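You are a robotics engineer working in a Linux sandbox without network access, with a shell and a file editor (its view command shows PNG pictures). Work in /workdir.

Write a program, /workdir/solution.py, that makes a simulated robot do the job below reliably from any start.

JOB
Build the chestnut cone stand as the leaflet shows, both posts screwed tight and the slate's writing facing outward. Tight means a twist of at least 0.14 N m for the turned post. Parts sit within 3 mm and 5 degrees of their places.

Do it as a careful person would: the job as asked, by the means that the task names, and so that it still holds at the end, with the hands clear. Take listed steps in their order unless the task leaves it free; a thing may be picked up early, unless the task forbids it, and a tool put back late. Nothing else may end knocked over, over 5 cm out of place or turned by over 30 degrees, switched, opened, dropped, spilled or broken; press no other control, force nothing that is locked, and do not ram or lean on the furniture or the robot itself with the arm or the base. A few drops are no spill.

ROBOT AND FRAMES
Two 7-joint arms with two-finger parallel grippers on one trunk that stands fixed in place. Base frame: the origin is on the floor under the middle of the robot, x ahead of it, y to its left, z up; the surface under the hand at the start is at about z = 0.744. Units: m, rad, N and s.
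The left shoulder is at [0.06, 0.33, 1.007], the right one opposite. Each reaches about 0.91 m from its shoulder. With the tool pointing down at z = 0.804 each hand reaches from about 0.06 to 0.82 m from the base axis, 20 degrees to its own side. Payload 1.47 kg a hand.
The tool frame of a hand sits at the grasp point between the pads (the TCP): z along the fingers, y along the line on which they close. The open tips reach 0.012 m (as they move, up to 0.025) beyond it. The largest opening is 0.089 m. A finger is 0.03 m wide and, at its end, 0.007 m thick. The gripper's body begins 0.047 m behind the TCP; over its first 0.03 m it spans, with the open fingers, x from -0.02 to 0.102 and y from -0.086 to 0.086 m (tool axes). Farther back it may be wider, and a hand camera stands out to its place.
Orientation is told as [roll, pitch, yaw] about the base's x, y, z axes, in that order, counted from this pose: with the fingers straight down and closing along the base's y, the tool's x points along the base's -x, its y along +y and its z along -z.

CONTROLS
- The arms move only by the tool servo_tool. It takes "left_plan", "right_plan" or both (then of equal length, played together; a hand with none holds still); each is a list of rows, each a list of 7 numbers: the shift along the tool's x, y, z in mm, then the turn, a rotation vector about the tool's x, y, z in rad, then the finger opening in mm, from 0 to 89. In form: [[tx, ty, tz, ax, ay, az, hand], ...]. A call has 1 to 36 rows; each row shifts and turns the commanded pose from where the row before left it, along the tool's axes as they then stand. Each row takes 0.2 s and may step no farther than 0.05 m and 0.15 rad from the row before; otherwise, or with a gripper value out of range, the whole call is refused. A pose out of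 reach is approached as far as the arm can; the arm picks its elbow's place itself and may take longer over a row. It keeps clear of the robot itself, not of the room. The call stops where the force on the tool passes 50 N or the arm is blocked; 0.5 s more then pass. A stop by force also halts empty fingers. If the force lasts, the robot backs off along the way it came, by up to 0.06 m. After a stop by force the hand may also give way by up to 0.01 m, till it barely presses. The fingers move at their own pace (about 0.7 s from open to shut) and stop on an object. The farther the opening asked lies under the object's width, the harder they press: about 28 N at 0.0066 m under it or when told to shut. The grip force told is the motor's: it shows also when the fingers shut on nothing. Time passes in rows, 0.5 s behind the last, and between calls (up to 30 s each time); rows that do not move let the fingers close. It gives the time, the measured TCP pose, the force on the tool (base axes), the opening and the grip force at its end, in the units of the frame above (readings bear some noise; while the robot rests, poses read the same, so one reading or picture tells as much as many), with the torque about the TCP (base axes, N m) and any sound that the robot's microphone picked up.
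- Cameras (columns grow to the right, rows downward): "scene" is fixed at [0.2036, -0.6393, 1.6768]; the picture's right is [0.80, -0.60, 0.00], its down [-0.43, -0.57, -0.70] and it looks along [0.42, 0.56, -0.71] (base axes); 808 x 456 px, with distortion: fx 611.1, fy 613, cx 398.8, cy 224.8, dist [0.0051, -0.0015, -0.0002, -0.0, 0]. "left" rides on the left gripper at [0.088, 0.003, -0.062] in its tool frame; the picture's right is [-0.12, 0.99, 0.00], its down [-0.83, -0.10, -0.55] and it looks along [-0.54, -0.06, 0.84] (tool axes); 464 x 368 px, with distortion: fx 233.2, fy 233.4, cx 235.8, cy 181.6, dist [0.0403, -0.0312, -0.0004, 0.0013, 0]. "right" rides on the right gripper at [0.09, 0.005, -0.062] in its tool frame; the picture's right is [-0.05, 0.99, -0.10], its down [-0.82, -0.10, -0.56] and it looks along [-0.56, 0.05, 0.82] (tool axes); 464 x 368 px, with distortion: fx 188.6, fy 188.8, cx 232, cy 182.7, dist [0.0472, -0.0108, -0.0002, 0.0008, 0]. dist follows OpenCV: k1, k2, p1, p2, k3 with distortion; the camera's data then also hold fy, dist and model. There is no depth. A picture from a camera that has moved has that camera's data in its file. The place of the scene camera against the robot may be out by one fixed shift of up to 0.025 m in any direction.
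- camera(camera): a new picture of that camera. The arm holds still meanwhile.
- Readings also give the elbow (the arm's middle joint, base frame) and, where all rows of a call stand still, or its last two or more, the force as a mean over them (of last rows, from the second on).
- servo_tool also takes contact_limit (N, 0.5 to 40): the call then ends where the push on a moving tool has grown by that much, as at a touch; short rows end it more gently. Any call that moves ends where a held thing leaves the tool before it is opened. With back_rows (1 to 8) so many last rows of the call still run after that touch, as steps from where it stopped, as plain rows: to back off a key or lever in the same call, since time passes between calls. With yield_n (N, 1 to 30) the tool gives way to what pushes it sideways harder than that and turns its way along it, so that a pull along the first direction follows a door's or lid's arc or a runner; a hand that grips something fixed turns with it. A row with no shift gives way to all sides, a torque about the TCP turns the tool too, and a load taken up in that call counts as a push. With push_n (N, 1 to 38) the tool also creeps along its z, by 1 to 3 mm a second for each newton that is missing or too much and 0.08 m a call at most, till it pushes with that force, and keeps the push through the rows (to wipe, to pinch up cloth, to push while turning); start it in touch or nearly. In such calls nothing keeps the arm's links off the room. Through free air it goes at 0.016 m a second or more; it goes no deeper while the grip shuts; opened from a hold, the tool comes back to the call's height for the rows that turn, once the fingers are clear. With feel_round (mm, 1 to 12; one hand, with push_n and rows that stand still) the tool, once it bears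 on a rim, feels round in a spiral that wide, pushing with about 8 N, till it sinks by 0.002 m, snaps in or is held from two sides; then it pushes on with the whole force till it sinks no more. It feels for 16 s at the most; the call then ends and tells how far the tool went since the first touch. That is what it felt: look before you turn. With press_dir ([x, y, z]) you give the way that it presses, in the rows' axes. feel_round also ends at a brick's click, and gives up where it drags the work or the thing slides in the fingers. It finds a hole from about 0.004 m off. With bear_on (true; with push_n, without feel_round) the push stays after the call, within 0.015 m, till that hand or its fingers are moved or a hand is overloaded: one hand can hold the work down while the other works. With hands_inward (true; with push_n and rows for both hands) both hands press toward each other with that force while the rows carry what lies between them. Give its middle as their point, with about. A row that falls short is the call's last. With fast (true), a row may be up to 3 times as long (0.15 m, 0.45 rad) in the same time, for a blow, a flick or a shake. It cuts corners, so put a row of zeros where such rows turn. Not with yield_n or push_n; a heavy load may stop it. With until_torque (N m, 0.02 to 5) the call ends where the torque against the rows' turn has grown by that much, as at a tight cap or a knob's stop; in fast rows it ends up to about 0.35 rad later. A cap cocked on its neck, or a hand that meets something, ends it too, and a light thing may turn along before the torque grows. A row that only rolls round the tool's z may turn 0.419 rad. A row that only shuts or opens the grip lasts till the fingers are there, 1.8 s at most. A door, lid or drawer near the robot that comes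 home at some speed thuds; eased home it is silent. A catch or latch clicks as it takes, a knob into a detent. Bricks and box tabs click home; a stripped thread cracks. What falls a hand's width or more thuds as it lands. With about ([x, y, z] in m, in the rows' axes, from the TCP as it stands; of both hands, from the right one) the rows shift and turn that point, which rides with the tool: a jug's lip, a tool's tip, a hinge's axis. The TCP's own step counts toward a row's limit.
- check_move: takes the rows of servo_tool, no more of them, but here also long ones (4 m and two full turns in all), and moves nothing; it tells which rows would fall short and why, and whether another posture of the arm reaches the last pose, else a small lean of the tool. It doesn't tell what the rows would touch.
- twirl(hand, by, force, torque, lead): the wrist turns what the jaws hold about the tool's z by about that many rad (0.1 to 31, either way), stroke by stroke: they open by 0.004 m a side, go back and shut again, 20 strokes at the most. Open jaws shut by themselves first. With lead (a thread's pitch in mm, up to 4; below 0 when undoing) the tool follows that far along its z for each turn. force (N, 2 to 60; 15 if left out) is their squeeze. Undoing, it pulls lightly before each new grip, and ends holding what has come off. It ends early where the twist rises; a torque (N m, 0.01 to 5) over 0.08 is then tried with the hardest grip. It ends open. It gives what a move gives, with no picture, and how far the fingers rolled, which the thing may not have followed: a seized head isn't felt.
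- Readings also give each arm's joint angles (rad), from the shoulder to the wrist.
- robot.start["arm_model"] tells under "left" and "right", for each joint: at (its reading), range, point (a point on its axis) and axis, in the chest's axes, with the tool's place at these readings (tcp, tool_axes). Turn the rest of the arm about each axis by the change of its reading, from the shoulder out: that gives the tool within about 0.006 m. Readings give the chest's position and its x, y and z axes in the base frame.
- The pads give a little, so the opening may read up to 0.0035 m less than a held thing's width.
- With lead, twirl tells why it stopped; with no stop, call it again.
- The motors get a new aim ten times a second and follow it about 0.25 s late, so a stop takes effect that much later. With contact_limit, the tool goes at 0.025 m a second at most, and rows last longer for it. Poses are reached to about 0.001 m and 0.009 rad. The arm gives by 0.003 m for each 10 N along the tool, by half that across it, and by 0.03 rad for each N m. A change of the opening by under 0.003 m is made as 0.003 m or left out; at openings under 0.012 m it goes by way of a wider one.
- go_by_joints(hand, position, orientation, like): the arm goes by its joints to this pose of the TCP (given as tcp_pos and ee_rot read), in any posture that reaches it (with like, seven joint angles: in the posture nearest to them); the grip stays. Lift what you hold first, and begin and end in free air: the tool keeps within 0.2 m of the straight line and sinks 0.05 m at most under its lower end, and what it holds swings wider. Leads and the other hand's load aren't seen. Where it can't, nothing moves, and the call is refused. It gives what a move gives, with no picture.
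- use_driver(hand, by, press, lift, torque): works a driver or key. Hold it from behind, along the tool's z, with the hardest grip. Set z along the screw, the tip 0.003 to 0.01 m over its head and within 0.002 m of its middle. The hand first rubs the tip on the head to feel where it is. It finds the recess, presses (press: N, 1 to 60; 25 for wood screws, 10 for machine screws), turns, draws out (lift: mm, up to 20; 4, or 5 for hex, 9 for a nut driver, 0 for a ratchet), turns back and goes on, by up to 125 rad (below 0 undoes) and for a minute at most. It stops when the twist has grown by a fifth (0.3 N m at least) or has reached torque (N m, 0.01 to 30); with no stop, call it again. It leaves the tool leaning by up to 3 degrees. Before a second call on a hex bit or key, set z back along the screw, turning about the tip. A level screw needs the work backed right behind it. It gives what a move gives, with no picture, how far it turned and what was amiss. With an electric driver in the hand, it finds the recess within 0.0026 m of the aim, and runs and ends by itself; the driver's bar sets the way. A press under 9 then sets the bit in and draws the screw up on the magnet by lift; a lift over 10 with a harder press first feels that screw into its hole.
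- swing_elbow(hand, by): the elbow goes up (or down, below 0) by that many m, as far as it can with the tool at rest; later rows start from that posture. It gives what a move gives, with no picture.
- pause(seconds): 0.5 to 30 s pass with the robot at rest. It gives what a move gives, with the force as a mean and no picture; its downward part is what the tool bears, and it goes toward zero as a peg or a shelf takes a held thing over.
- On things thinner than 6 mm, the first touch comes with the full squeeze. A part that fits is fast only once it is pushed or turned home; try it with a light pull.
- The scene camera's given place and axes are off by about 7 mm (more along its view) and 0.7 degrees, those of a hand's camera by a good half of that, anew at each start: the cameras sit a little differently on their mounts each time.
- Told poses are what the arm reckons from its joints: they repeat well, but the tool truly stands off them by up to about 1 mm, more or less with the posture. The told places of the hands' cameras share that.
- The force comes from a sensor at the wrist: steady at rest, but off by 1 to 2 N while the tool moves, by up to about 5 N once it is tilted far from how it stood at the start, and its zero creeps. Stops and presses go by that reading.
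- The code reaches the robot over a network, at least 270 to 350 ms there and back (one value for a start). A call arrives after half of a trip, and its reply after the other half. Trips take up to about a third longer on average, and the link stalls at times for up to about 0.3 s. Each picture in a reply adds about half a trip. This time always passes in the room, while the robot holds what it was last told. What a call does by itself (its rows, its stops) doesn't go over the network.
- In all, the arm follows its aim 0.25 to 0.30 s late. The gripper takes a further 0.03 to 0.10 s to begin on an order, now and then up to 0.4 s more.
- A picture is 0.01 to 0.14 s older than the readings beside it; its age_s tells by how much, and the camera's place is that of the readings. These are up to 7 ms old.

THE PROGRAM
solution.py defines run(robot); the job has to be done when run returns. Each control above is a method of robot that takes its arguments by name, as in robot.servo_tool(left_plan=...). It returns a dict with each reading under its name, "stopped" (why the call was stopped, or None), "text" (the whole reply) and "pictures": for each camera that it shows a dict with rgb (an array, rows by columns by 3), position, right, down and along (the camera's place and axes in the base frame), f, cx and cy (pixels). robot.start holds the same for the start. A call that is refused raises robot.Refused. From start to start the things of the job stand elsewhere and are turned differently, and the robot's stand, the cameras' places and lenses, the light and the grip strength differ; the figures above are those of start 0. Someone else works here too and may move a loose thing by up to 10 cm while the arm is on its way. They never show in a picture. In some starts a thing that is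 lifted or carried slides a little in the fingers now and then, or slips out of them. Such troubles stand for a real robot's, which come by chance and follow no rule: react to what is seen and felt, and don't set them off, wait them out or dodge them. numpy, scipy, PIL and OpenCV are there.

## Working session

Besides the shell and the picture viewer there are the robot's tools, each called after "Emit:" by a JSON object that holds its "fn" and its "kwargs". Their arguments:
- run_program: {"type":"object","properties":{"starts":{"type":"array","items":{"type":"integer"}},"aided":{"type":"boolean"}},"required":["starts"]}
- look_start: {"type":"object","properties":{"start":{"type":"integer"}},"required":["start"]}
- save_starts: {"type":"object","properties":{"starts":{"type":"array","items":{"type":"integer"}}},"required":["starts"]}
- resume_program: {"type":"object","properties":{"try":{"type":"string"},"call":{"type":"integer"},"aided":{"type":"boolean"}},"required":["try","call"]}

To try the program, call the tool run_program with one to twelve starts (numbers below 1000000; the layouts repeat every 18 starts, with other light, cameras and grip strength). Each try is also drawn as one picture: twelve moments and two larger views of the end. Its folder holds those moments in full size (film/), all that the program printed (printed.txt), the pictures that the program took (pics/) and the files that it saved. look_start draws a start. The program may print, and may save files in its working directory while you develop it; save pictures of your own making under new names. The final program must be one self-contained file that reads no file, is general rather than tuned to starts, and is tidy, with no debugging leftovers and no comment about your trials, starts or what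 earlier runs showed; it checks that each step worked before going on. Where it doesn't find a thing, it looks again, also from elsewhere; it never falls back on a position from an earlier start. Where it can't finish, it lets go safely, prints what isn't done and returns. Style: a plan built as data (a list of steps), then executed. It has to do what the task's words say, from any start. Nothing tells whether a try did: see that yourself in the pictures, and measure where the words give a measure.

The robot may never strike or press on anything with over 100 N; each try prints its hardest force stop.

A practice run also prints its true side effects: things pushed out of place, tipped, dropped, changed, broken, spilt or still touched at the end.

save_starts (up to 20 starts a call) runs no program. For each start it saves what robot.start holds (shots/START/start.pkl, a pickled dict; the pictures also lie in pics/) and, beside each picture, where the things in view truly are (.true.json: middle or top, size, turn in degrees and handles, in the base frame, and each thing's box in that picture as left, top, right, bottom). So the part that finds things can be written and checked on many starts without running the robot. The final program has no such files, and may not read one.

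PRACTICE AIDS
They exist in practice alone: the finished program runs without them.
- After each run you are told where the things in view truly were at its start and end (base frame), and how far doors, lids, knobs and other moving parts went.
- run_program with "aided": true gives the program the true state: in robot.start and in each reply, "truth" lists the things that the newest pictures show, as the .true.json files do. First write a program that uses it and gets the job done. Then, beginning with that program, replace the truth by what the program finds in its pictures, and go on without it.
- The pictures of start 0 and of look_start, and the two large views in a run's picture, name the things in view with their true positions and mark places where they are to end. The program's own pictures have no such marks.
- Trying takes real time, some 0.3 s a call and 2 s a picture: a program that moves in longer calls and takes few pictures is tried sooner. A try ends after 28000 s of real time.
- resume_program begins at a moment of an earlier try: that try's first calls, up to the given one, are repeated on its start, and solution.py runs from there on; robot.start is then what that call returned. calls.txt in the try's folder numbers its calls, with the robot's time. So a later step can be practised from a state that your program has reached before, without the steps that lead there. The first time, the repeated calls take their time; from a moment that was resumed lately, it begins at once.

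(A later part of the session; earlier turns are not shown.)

```bash
cd /workdir && wc -l src/*.py && cat src/a_geometry.py src/b_things.py
```

```text
  203 src/a_geometry.py
  250 src/b_things.py
  273 src/c_vision.py
  258 src/d_arm.py
  211 src/e_scene.py
  337 src/f_handling.py
  387 src/g_steps.py
 1919 total
"""Builds the chestnut cone stand: two posts screwed onto the foot, the rail, three cones, the slate.

The hand cameras find the parts by fitting their outlines, a planner chooses grasps and ways that keep
clear of everything else, and each step of the plan is checked before the next one begins.
Lengths are in mm, angles in rad, and a pose is a 4 x 4 matrix in the base frame.
"""
from collections import Counter, namedtuple
from contextlib import suppress
from itertools import islice, product

import cv2
import numpy as np
from numpy import pi, radians
from numpy.linalg import inv, norm
from scipy import ndimage
from scipy.spatial.distance import cdist
from scipy.spatial.transform import Rotation

X, Y, Z = 0, 1, 2
UP = np.array([0.0, 0.0, 1.0])
DOWN = np.diag([-1.0, 1.0, -1.0, 1.0])  # the tool with its fingers down, closing along y


class Setback(Exception):
    """An action did not work; the step may be tried again."""


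# ---------------------------------------------------------------- poses

def unit(v):
    return v / np.maximum(norm(v, axis=-1, keepdims=True), 1e-12)


def wrap(angle):
    return (angle + pi) % (2 * pi) - pi


def circle(count):
    """So many angles, spread evenly round a full turn."""
    return np.arange(count) * 2 * pi / count


def shift(x=0.0, y=0.0, z=0.0):
    pose = np.eye(4)
    pose[:3, 3] = x, y, z
    return pose


def spin(axis, angle, size=3):
    """Rotation matrices about a coordinate axis, one for each angle."""
    i, j = (axis + 1) % 3, (axis + 2) % 3
    out = np.zeros(np.shape(angle) + (size, size)) + np.eye(size)
    out[..., i, i] = out[..., j, j] = np.cos(angle)
    out[..., j, i] = np.sin(angle)
    out[..., i, j] = -out[..., j, i]
    return out


def turn(axis, angle):
    return spin(axis, angle, 4)


def frame(axes, origin):
    pose = np.zeros(np.shape(axes)[:-2] + (4, 4))
    pose[..., :3, :3], pose[..., :3, 3], pose[..., 3, 3] = axes, origin, 1
    return pose


def nudge(twist):
    """The pose for a shift and a rotation vector, given as six numbers."""
    return frame(Rotation.from_rotvec(twist[..., 3:]).as_matrix(), twist[..., :3])


def twist_of(pose):
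    return np.concatenate([pose[..., :3, 3], Rotation.from_matrix(pose[..., :3, :3]).as_rotvec()], -1)


def apart(a, b):
    """The distance and the angle between two poses."""
    twist = twist_of(inv(a) @ b)
    return norm(twist[..., :3], axis=-1), norm(twist[..., 3:], axis=-1)


def place(pose, points):
    """Points of a pose's own frame in its parent frame; the pose may be a stack of poses."""
    return np.asarray(points, float) @ np.swapaxes(pose[..., :3, :3], -1, -2) + pose[..., None, :3, 3]


def line(a, b, step, swing=0.12):
    """Evenly spaced poses that lead straight from a (left out) to b."""
    distance, angle = apart(a, b)
    count = int(max(distance / step, angle / swing)) + 1
    return a @ nudge(np.outer(np.arange(1, count + 1) / count, twist_of(inv(a) @ b)))


def grid(*axes):
    return np.array(list(product(*axes)), float)


# ---------------------------------------------------------------- the arm's shape

UPPER_ARM = np.array([52.5, 0.0, 293.0])
FOREARM = np.array([-77.5, 0.0, 342.5])
WRIST_TO_TOOL = np.array([-76.0, 0.0, 246.8])
JOINT_LOW = np.array([-2.0, -1.6, -2.2, 0.5, -2.95, 0.12, -2.98])  # elbow up, wrist never flipped
JOINT_HIGH = np.array([2.0, 1.95, 2.2, 2.9, 2.95, 2.7, 2.98])
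OPEN = 89.0
FINGER_HALF_WIDTH = 15.0


def tip_length(width):
    """How far the fingertips reach beyond the grasp point at this opening."""
    return np.sqrt(55.0 ** 2 - (width / 2 - 9) ** 2) - 29.7


def hand_balls(width):
    """The gripper with its camera as balls (x, y, z, radius) in the tool frame."""
    y, z = width / 2, tip_length(width)
    finger = np.vstack([
        grid([-11.5, -4, 4, 11.5], [y + 3.5], z - np.array([3.5, 11, 19, 27, 35]), [3.5]),
        grid([-8, 8], [y + 9], [z - 45], [8]),
        grid([-7, 7], [y + 18], [z - 54], [8]),
        grid([-6, 6], [y + 26], [z - 62], [9]),
        grid([-7, 7], [y / 2 + 15], [z / 2 - 61], [10]),
        [[0, 0.65 * y + 34, 0.65 * z - 73, 11], [0, 0.3 * y + 37, 0.3 * z - 83, 12],
         [0, 10, -66, 20], [0, 30, -91, 21], [0, 14, -115, 33]]])
    body = [[0, 0, -90, 23], [0, 0, -145, 41], [0, 0, -180, 45], [0, 0, -215, 45], [0, 0, -247, 50],
            [-42, 0, -122, 27], [-42, 0, -150, 27], [97, 0, -73, 27], [68, 0, -105, 14], [50, 0, -125, 14]]
    return np.vstack([finger, finger * [1, -1, 1, 1], body])


class Kinematics:
    """Forward and inverse kinematics of one seven-joint arm."""

    def __init__(self, side):
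        self.shoulder = np.array([60.0, 330.0 * side, 1007.0])
        self.signs = np.array([-side, 1, -side, 1, -side, 1, -side], float)

    def links(self, joints):
        """The frames of elbow, wrist and tool."""
        q = np.moveaxis(joints * self.signs, -1, 0)
        upper = spin(Z, q[0]) @ spin(Y, q[1]) @ spin(Z, q[2])
        fore = upper @ spin(Y, q[3])
        hand = fore @ spin(Z, q[4]) @ spin(Y, q[5])
        elbow = self.shoulder + upper @ UPPER_ARM
        wrist = elbow + fore @ FOREARM
        return frame(fore, elbow), frame(hand, wrist), frame(hand @ spin(Z, q[6] + pi), wrist + hand @ WRIST_TO_TOOL)

    def tool(self, joints):
        return self.links(joints)[2]

    def link_balls(self, joints):
        """Centres and radii of balls that cover forearm and wrist."""
        elbow, wrist, _ = self.links(joints)
        fore = place(elbow, [[0, 0, 0], [-60, 0, 50], [-77, 0, 120], [-77, 0, 190], [-77, 0, 265]])
        hand = place(wrist, [[0, -32, 0], [0, 32, 0], [-45, -32, 0], [-45, 32, 0]])
        return np.concatenate([fore, hand], -2), np.array([85, 70, 52, 55, 65, 52, 52, 52, 52.0])

    def postures(self, pose):
        """Joint angles that reach a pose, sampled over the last joint."""
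        q7 = np.linspace(-2.85, 2.85, 96)
        hand = pose[:3, :3] @ spin(Z, -pi - q7)
        wrist = pose[:3, 3] - hand @ WRIST_TO_TOOL - self.shoulder
        a, b = norm(UPPER_ARM), norm(FOREARM)
        cos4 = ((wrist ** 2).sum(1) - a * a - b * b) / (2 * a * b)
        if cos4.min() >= 1:
            return np.empty((0, 7))
        q4 = np.arccos(np.clip(cos4, -1, 1)) + np.arcsin(UPPER_ARM[X] / a) - np.arcsin(FOREARM[X] / b)
        in_fore, in_hand = spin(Y, -q4) @ UPPER_ARM + FOREARM, np.einsum('nji,nj->ni', hand, wrist)
        sin5 = -in_hand[:, Y] / in_fore[:, X]
        keep = np.flatnonzero((abs(cos4) < 1) & (abs(sin5) < 1))
        q5 = wrap(np.r_[np.arcsin(sin5[keep]), pi - np.arcsin(sin5[keep])])
        q7, hand, q4, in_fore, in_hand = (v[np.r_[keep, keep]] for v in (q7, hand, q4, in_fore, in_hand))
        q6 = wrap(np.arctan2(in_fore[:, X] * np.cos(q5), in_fore[:, Z]) - np.arctan2(in_hand[:, X], in_hand[:, Z]))
        upper = hand @ (spin(Y, q4) @ spin(Z, q5) @ spin(Y, q6)).swapaxes(1, 2)
        q1, q3 = np.arctan2(upper[:, 1, 2], upper[:, 0, 2]), np.arctan2(upper[:, 2, 1], -upper[:, 2, 0])
        q2 = np.arccos(np.clip(upper[:, 2, 2], -1, 1))
        joints = np.r_[np.c_[q1, q2, q3, q4, q5, q6, q7],
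                       np.c_[wrap(q1 + pi), -q2, wrap(q3 + pi), q4, q5, q6, q7]] * self.signs
        return joints[((joints > JOINT_LOW + 0.1) & (joints < JOINT_HIGH - 0.1)).all(1)]

    def track(self, joints, poses):
        """The postures that the servo takes along these poses, or None where it would not get through."""
        scale, path = np.array([1e-3] * 3 + [1] * 3), []
        for pose in poses:
            for _ in range(8):
                tools = self.tool(joints + np.vstack([np.zeros(7), 1e-5 * np.eye(7)]))
                twists = twist_of(inv(tools[0]) @ np.concatenate([tools[1:], pose[None]])) * scale
                if norm(twists[7]) < 3e-4:
                    break
                step = np.linalg.pinv(twists[:7].T * 1e5) @ twists[7]
                joints = joints + step * min(1, 0.15 / abs(step).max())
            else:
                return None
            path.append(joints)


def awkwardness(joints):
    """How far postures are from easy ones: elbow up and on its own side, no joint near its limit."""
    room = np.minimum(joints - JOINT_LOW, JOINT_HIGH - joints)
    across = np.maximum(joints[..., 0] - 0.8, 0)
    return (joints ** 2) @ [0.1, 0, 0.5, 0, 0.03, 0, 0.01] + 5 * (np.maximum(0.45 - room, 0) ** 2).sum(-1) + 2 * across


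# ---------------------------------------------------------------- shapes and outlines

WARM, DARK, STONE, YELLOW = range(4)  # tones: wood, paper or brass; slate or shadow; marble; brass


def box_distance(points, length, width, height):
    beyond = abs(points - [0, 0, height / 2]) - np.array([length, width, height]) / 2
    return norm(np.maximum(beyond, 0), axis=-1) + np.minimum(beyond.max(-1), 0)


def round_distance(points, low, high, low_radius, high_radius):
    radius = np.interp(points[..., Z], [low, high], [low_radius, high_radius])
    side = np.hypot(points[..., X], points[..., Y]) - radius
    end = abs(points[..., Z] - (low + high) / 2) - (high - low) / 2
    return np.hypot(np.maximum(side, 0), np.maximum(end, 0)) + np.minimum(np.maximum(side, end), 0)


def edge(points, tangents, outward, tone, shown):
    """Outline rows: a point, the edge's direction, the way out of the thing, its tone, and whether it shows."""
    rows = np.zeros((len(points), 11))
    rows[:, :3], rows[:, 3:6], rows[:, 6:9], rows[:, 9], rows[:, 10] = points, tangents, outward, tone, shown
    return rows


def box_outline(eye, sizes, tone, origin=(0, 0, 0), top_face=False):
    """The silhouette of a box that stands on its origin, or else the rim of its top."""
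    half, rows = np.array(sizes) / 2, []
    for along, a, b in product((X, Y, Z), (-1, 1), (-1, 1)):
        first, second = a * np.eye(3)[(along + 1) % 3], b * np.eye(3)[(along + 2) % 3]
        count = max(4, int(sizes[along] ** 0.55))
        points = origin + half * (UP + first + second + np.outer(np.linspace(-1, 1, count + 2)[1:-1], np.eye(3)[along]))
        shown = (first + second)[Z] > 0 if top_face else ((eye - points) @ first) * ((eye - points) @ second) < 0
        rows.append(edge(points, np.eye(3)[along], first + second, tone, shown))
    return np.vstack(rows)


def ring_outline(centre, radius, count, side=1):
    """A level circle that is warm inside (side 1) or outside (side -1)."""
    out = spin(Z, circle(count))[:, :, X]
    return edge(centre + radius * out, np.cross(UP, out), side * out, WARM, True)


def round_outline(eye, low, high, low_radius, high_radius, count, ends=()):
    """The silhouette of a tapered rod, with that of its lower (-1) or upper (1) end."""
    slope, rows = (high_radius - low_radius) / (high - low), []
    height = np.linspace(low, high, count + 2)[1:-1]
    radius = low_radius + slope * (height - low)
    spread = np.arccos(np.clip((low_radius + slope * (eye[Z] - low)) / max(np.hypot(*eye[:2]), 1e-6), -1, 1))
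    for side in (-1, 1):
        out = spin(Z, np.arctan2(eye[Y], eye[X]) + side * spread)[:, X]
        rows.append(edge(np.outer(radius, out) + np.outer(height, UP), UP + slope * out, out, WARM, 0 < spread < pi))
    for end in ends:
        ring = ring_outline(UP * high, high_radius, 28) if end > 0 else ring_outline(UP * low, low_radius, 28)
        sight, wall = eye - ring[:, :3], ring[:, 6:9] - slope * UP
        ring[:, 10] = (sight * wall).sum(1) * sight[:, Z] * end < 0
        ring[:, 6:9] = wall + end * UP
        rows.append(ring)
    return np.vstack(rows)


# ---------------------------------------------------------------- the things on the table

CELL = 4.0
TABLE_X, TABLE_Y = np.arange(240, 1041, CELL), np.arange(-720, 721, CELL)  # where the parts are looked for


class Thing:
    """A thing with a pose. Its shape is given at nominal size; all parts of a kit share one scale."""
    tone = WARM
    soft = False
    rests = [np.eye(4)]  # how it can lie on the table
    middle = np.zeros(3)
    seats = []  # where things of this kind belong, in the foot's frame
    play_in_hand = (1, 0.3, 1.5, 0.003, 0.006, 0.003)  # how far it may lie otherwise in the fingers than it was gripped

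    def __init__(self, scale):
        self.scale = scale
        self.base, self.seat = None, np.eye(4)  # the thing that it is fitted to, if any, and its pose on that

    @property
    def pose(self):
        return self.base.pose @ self.sized(self.seat) if self.base else self.seat

    @pose.setter
    def pose(self, pose):
        self.base, self.seat = None, pose

    def sized(self, pose):
        return frame(pose[:3, :3], pose[:3, 3] * self.scale)

    def point(self, x, y, z):
        return place(self.pose, [np.array([x, y, z]) * self.scale])[0]

    @property
    def centre(self):
        return self.point(*self.middle)

    def distance(self, points):
        return self.scale * self.solid((points - self.pose[:3, 3]) @ (self.pose[:3, :3] / self.scale))

    def probes(self, rest):
        """Rows (x, y, z, tone, weight) that tell where the resting thing is (weight > 0) and is not."""
        level = place(rest, [self.middle])[0, Z]
        points = grid(np.arange(-180, 181, 4), np.arange(-60, 61, 4), [level])
        depth = self.solid(place(inv(rest), points))
        groups = [(points[depth < -2], 1), (points[(depth > 4) & (depth < 9)], -1)]
        picked = [(group[np.linspace(0, len(group) - 1, 47).astype(int)], sign) for group, sign in groups]
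        return np.vstack([np.c_[group, np.tile([self.tone, sign / 47], (47, 1))] for group, sign in picked])


class Foot(Thing):
    name = 'foot'
    tone = STONE
    middle = np.array([0, 0, 24.0])

    def solid(self, p):
        studs = round_distance(np.stack([abs(p[..., X]) - 145, p[..., Y] - 15, p[..., Z]], -1), 24, 32, 3, 3)
        return np.minimum(box_distance(p, 340, 115, 24), studs)

    def outline(self, eye):
        return np.vstack([box_outline(eye, (340, 115, 24), STONE, top_face=True)]
                         + [ring_outline([x, 15, 24], 11.5, 16) for x in (-80, 0, 80)])

    def probes(self, rest):
        return np.vstack([grid([-84, -76, -4, 4, 76, 84], [11, 19], [24], [WARM], [0.4 / 12]),
                          grid(range(-56, 57, 16), [-40], [24], [DARK], [0.1 / 8]),
                          grid(range(-150, 151, 50), [-48, -15, 46], [24], [STONE], [0.5 / 21]),
                          grid(range(-150, 151, 60), [-75, 75], [24], [STONE], [-0.4 / 12]),
                          grid([-192, 192], [-30, 30], [24], [STONE], [-0.1 / 4])])


class Post(Thing):
    """Its origin is at the brass end, and z leads to the peg."""
    name = 'post'
    middle = np.array([0, 0, 50.0])
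    seats = [shift(x, 15, 24) for x in (-145, 145)]
    play_in_hand = (0.3, 0.2, 1.5, 0.002, 0.003, 0.002)
    rests = [shift(-50, 0, 12.8) @ turn(Y, radians(90.6)), np.eye(4)]
    balls = np.vstack([grid([0], [0], range(10, 80, 13), [14]), [0, 0, 97, 7]])

    def solid(self, p):
        return np.minimum(round_distance(p, 0, 85, 12.5, 12), round_distance(p, 80, 103, 5, 5))

    def outline(self, eye):
        rows = [round_outline(eye, 0, 12, 12.9, 12.9, 3, [-1]), round_outline(eye, 27, 42, 11, 11.7, 3),
                round_outline(eye, 42, 83.6, 11.7, 11.6, 10, [1]), round_outline(eye, 91, 101, 5.2, 4.6, 3)]
        peg_stands_out = np.hypot(*eye[:2]) > 1.1 * abs(eye[Z] - 95)
        return np.vstack(rows if peg_stands_out else rows[:-1])

    def probes(self, rest):
        ends = place(rest, grid([0], [-4, 4], [4, 8, 83, 95]))
        ends[:, Z] = ends[:, Z].mean()
        return np.vstack([super().probes(rest), np.c_[ends, [YELLOW] * 8, [0.15, 0.15, -0.15, -0.15] * 2]])


class Rail(Thing):
    name = 'rail'
    middle = np.array([0, 0, 6.0])
    seats = [shift(0, 15, 109)]
    play_in_hand = (1.5, 0.7, 2, 0.01, 0.02, 0.005)
    balls = grid(np.linspace(-158, 158, 15), [-22, 22], [6], [9])

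    def solid(self, p):
        hole = np.hypot(p[..., X] - 80 * np.clip(np.round(p[..., X] / 80), -1, 1), p[..., Y])
        return np.maximum(box_distance(p, 330, 58, 12), 22.7 - hole)

    def outline(self, eye):
        rows = [box_outline(eye, (330, 58, 12), WARM)]
        for x, face in product((-80, 0, 80), (-1, 1)):
            ring = ring_outline([x, 0, 6 + 6 * face], 22.7, 16, -1)
            sight = eye - ring[:, :3]
            through = ring[:, :3] - sight * (12 * face / sight[:, [Z]])
            ring[:, 10] = np.hypot(through[:, X] - x, through[:, Y]) < 22.7
            rows.append(ring)
        return np.vstack(rows)


class Cone(Thing):
    """Its origin is at the tip, and z leads to the mouth."""
    name = 'cone'
    soft = True
    middle = np.array([0, 0, 100.0])
    seats = [shift(x, 15, 17) for x in (-80, 0, 80)]
    rests = [shift(-100, 0, 1.5) @ turn(Y, radians(80.2))]
    balls = np.array([[0, 0, z, 3 + 0.18 * z] for z in (2, 12, 25, 42, 62, 85, 112, 140, 150)])

    @staticmethod
    def radius(height):
        return np.interp(height, [0, 160], [2, 30])

    def solid(self, p):
        return round_distance(p, 0, 160, 2, 30)

    def outline(self, eye):
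        return round_outline(eye, 0, 160, 2.4, 29.7, 24, [1])


class Slate(Thing):
    """Its origin is in the middle of its lower edge; once it is read, the writing is on the side of -y."""
    name = 'slate'
    tone = DARK
    middle = np.array([0, 0, 30.0])
    seats = [shift(0, -40, 12)]
    rests = [shift(0, 30, 3.5) @ turn(X, pi / 2)]
    balls = grid(np.linspace(-60, 60, 7), [0], [5, 30, 55], [8])

    def solid(self, p):
        return box_distance(p, 130, 7, 60)

    def outline(self, eye):
        return box_outline(eye, (130, 7, 60), DARK)


class Holder(Thing):
    name = 'slate holder'
    middle = np.array([0, 0, 8.0])
    groove = shift(z=6)

    def solid(self, p):
        return box_distance(p, 150, 50, 16)

    def outline(self, eye):
        return box_outline(eye, (150, 50, 16), WARM)

    def probes(self, rest):
        """The holder is looked for with the slate in it."""
        return np.vstack([super().probes(rest), grid(range(-54, 55, 12), [0], [40], [DARK], [0.06])])


class Room:
    """What the arms keep off besides the parts: the table, whatever stands behind them, the robot's trunk."""

    def __init__(self):
        self.table = 744.0
        self.front = np.full(len(TABLE_Y), TABLE_X[0])  # for each y, from where to where the table top was seen
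        self.back = np.full(len(TABLE_Y), 820.0)

    def distance(self, points):
        x, y, height = points[..., X], points[..., Y], points[..., Z] - self.table
        behind = np.maximum(np.interp(y, TABLE_Y, self.back) + 0.25 * height - x, height - 300)
        trunk = np.maximum(np.hypot(x - 60, abs(y) - 330) - 120, height - 450)
        return np.minimum.reduce([height + 4, behind, trunk, np.hypot(x + 40, y) - 100])


def gap(obstacles, centres, radii):
    """The least distance from each set of balls to the obstacles."""
    far = np.full(centres.shape[:-2], 1e3)
    return np.min([far] + [(obstacle.distance(centres) - radii).min(-1) for obstacle in obstacles], 0)
```

```bash
cd /workdir && cat src/d_arm.py
```

```text
# ---------------------------------------------------------------- moving an arm

BACK = shift(z=-55)  # from letting go back to where the fingers are clear
JOINT_WEIGHT = np.array([1.0, 1.0, 0.8, 0.8, 0.5, 0.5, 0.3])


def travel(a, b):
    return norm((a - b) * JOINT_WEIGHT, axis=-1)


def fill_in(way, step):
    """Postures along the straight pieces of a way, its start left out."""
    pieces = [np.linspace(a, b, int(travel(a, b) / step) + 2)[1:] for a, b in zip(way, way[1:])]
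    return np.vstack(pieces)


class Link:
    """The robot, with its newest readings."""

    def __init__(self, robot):
        self.robot, self.reading = robot, robot.start

    def call(self, control, **arguments):
        try:
            reply = getattr(self.robot, control)(**arguments)
        except self.robot.Refused as refusal:
            raise Setback(f'{control} was refused: {refusal}') from refusal
        self.reading = {**self.reading, **reply}
        return reply


class Arm(Kinematics):
    """One arm: its readings, its ways round the obstacles, and what it holds."""

    def __init__(self, name, side, link, scene):
        super().__init__(side)
        self.name, self.link, self.scene = name, link, scene
        self.home = np.array([-0.75, -0.35, 0.0, 1.95, 0.0, 1.35, 0.0])
        self.camera = Camera(link.reading['pictures'][name], self.pose)
        self.opening = OPEN
        self.aim = self.pose  # the commanded pose, from which the servo's rows go on
        self.held = self.hold = None  # the thing in the fingers, and its pose in the tool frame
        self.source = None  # the target that would put that thing back
        self.claim = []  # postures that it is about to go through
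        self.way_back = []  # postures by which it leaves, when it has come near the other hand to watch
        self.shunned = []  # postures that it could not get to

    def read(self, key):
        return np.array(self.link.reading[f'{self.name}_{key}'], float)

    @property
    def pose(self):
        return frame(Rotation.from_euler('xyz', self.read('ee_rot')).as_matrix(), 1000 * self.read('tcp_pos')) @ DOWN

    @property
    def joints(self):
        return self.read('joint angles')

    @property
    def width(self):
        return 1000 * float(self.read('gripper_width'))

    @property
    def squeeze(self):
        return float(self.read('finger_force'))

    # -- planning

    def tool_balls(self, width=None, load=None):
        """The hand's balls, with those of a load (a thing and its pose in the tool frame)."""
        balls = hand_balls(self.width if width is None else width)
        thing, hold = load or (self.held, self.hold)
        if thing:
            own = thing.balls * thing.scale
            balls = np.vstack([balls, np.c_[place(hold, own[:, :3]), own[:, 3]]])
        return balls

    def body(self, joints, balls):
        centres, radii = self.link_balls(joints)
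        return np.concatenate([centres, place(self.tool(joints), balls[:, :3])], -2), np.r_[radii, balls[:, 3]]

    def distance(self, points):
        centres, radii = self.body(np.array([self.joints, *self.claim]), self.tool_balls())
        nearest = [(cdist(points.reshape(-1, 3), each) - radii).min(1) for each in centres]
        return np.min(nearest, 0).reshape(points.shape[:-1]) - 15

    @property
    def other(self):
        return next(arm for arm in self.scene.arms if arm is not self)

    def obstacles(self, *besides):
        """The things to keep clear of. The other arm counts only with a load; without one it is parked first."""
        things = [thing for thing in self.scene.things if thing not in (self.held, *besides)]
        return things + [self.other] * bool(self.other.held)

    def clearance(self, joints, balls, obstacles):
        """How near the arm comes to the obstacles and, from its wrist on, to the room."""
        centres, radii = self.body(joints, balls)
        return np.minimum(gap(obstacles, centres, radii), gap([self.scene.room], centres[..., 5:, :], radii[5:]))

    def posture(self, pose, near):
        """The cost and the joint angles of an easy posture for a pose, not far from a given one."""
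        joints = self.postures(pose)
        if not len(joints):
            return np.inf, None
        cost = awkwardness(joints) + 0.3 * travel(joints, near)
        cost += sum(4 * np.exp(-(travel(joints, bad) / 0.3) ** 2) for bad in self.shunned)
        return cost.min(), joints[cost.argmin()]

    def servo_path(self, joints, poses):
        """The postures along these poses, or None if the servo would come near a limit or fall short."""
        path = self.track(joints, poses)
        low, high = np.minimum(JOINT_LOW, joints - 0.02), np.maximum(JOINT_HIGH, joints + 0.02)
        return path if path is not None and (path > low).all() and (path < high).all() else None

    def routes(self, start, goal, balls, obstacles, tries=120):
        """Yields lists of postures between which straight joint moves lead from start to goal in free air."""
        ends = self.clearance(np.array([start, goal]), balls, obstacles) - 2
        chance = np.random.default_rng(0)
        for attempt in range(tries):
            rise = (0.08 * attempt if attempt < 7 else chance.uniform(0.1, 0.6)) * np.array([0, -1, 0, 0, 0, 0.6, 0])
            spread = np.clip(0.01 * (attempt - 6), 0, 0.3)
            shares = [0.05, 0.95] if attempt < 7 else np.sort(chance.beta(0.5, 0.5, (2, 7)), 0)
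            vias = [np.clip(start + share * (goal - start) + rise + chance.normal(0, spread, 7),
                            JOINT_LOW + 0.15, JOINT_HIGH - 0.15) for share in shares]
            way = [start, *vias, goal] if attempt else [start, goal]
            path = fill_in(way, 0.025)
            margin = np.minimum(ends[0] + 80 * travel(path, start), ends[1] + 80 * travel(path, goal))
            if all((self.clearance(path[part], balls, obstacles) > np.minimum(margin[part], 30)).all()
                   for part in (slice(None, None, 5), slice(None))):
                yield way

    def poses_along(self, way):
        poses = [self.tool(way[0])]
        for pose in self.tool(fill_in(way, 0.05)):
            poses.extend(line(poses[-1], pose, 40.0, 0.13))
        return np.array(poses[1:])

    def carriage(self, start, goal, balls, obstacles, onward):
        """Poses by which the servo brings a load to a posture, and its postures along the onward poses; or None."""
        for way in islice(self.routes(start, goal, balls, obstacles, 60), 4):
            poses = self.poses_along(way)
            path = self.servo_path(start, np.concatenate([poses, onward]))
            if path is not None and gap(obstacles, *self.link_balls(path)).min() > 0:
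                return poses, path[len(poses):]
        return None

    # -- moving

    def command(self, control, **arguments):
        """Calls a control that moves the arm; tells why it stopped early, if it did."""
        stopped = self.link.call(control, **arguments)['stopped']
        if stopped or control != 'servo_tool':
            self.aim = self.pose
        for _ in range(2):
            if self.held and self.held.soft and self.squeeze < 6:
                self.opening -= 3
                self.link.call('servo_tool', **self.rows(np.zeros((1, 6))))
        if self.held and (self.squeeze < 1.5 or self.width < 2):
            lost, self.held = self.held, None
            self.scene.things.remove(lost)
            raise Setback(f'the {lost.name} slipped out of the fingers')
        return stopped

    def rows(self, twists):
        return {f'{self.name}_plan': np.c_[twists, np.full(len(twists), self.opening)].tolist()}

    def follow(self, poses, **options):
        """Takes the tool through the poses, a row for each. The grip on a soft thing is checked more often."""
        count = 18 if self.held and self.held.soft else 36
        for first in range(0, len(poses), count):
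            chunk = np.concatenate([self.aim[None], poses[first:first + count]])
            self.aim = chunk[-1]
            if stopped := self.command('servo_tool', **self.rows(twist_of(inv(chunk[:-1]) @ chunk[1:])), **options):
                return stopped
        return None

    def sweep(self, poses):
        """Takes the tool through poses in free air."""
        stopped = self.follow(poses)
        if stopped or apart(self.pose, poses[-1])[0] > 6:
            self.aim = self.pose
            self.shunned.append(self.joints)
            raise Setback(f'the {self.name} hand did not get through: {stopped or "it fell short"}')

    def move(self, pose, step=20.0):
        self.sweep(line(self.aim, pose, step))

    def withdraw(self, step=10.0):
        """Draws the hand back along its fingers, as far as the arm reaches."""
        self.follow(line(self.aim, self.aim @ BACK, step))
        self.aim = self.pose

    def touch(self, pose, force=3.0, step=3.0):
        """A slow straight move that ends at a touch; tells whether it touched."""
        return bool(self.follow(line(self.aim, pose, step), contact_limit=force))

    def feel_in(self):
        """Feels round until the held thing sinks into its seat; if it does not, lifts it off again."""
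        sank = 'sank' in (self.command('servo_tool', **self.rows(np.zeros((3, 6))), push_n=8.0, feel_round=6.0) or '')
        if not sank:
            self.follow(line(self.aim, self.aim @ shift(z=-14), 4))
            self.aim = self.pose
        return sank

    def grip(self, opening):
        before, self.opening = self.opening, float(np.clip(opening, 0, OPEN))
        if self.opening != before:
            self.follow(self.aim[None])

    def way_to(self, goal):
        return next(self.routes(self.joints, goal, self.tool_balls(), self.obstacles() + [self.other]), None)

    def go(self, goal):
        """Goes round the obstacles to a posture, with the hand empty."""
        self.scene.part_arms()
        if not (way := self.way_to(goal)):
            raise Setback(f'there is no free way for the {self.name} arm')
        self.claim = []
        try:
            for joints in fill_in(way, 1.2):
                self.way_back += [self.joints] * bool(self.other.held)
                self.go_straight(joints)
        except Setback:
            self.shunned.append(goal)
            raise

    def go_straight(self, joints):
        """A move by the joints or, where the robot refuses that, by the servo along the same way."""
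        pose = self.tool(joints)
        orientation = Rotation.from_matrix((pose @ DOWN)[:3, :3]).as_euler('xyz')
        try:
            stopped = self.command('go_by_joints', hand=self.name, position=(pose[:3, 3] / 1000).tolist(),
                                   orientation=orientation.tolist(), like=joints.tolist())
        except Setback:
            return self.sweep(self.poses_along([self.joints, joints]))
        if stopped:
            raise Setback(f'the {self.name} arm was stopped: {stopped}')
        self.aim = pose

    @property
    def parked(self):
        return apart(self.pose, self.tool(self.home))[0] < 20

    def park(self):
        self.scene.part_arms()
        if self.held or self.parked:
            return
        if not self.other.held and not self.way_to(self.home):
            self.other.go(self.other.home)
        self.go(self.home)

    def look(self):
        picture = self.link.call('camera', camera=self.name)['pictures'][self.name]
        bodies = [arm.body(arm.joints, hand_balls(arm.width)) for arm in self.scene.arms]
        return View(picture, self.camera, *map(np.concatenate, zip(*bodies)))
```

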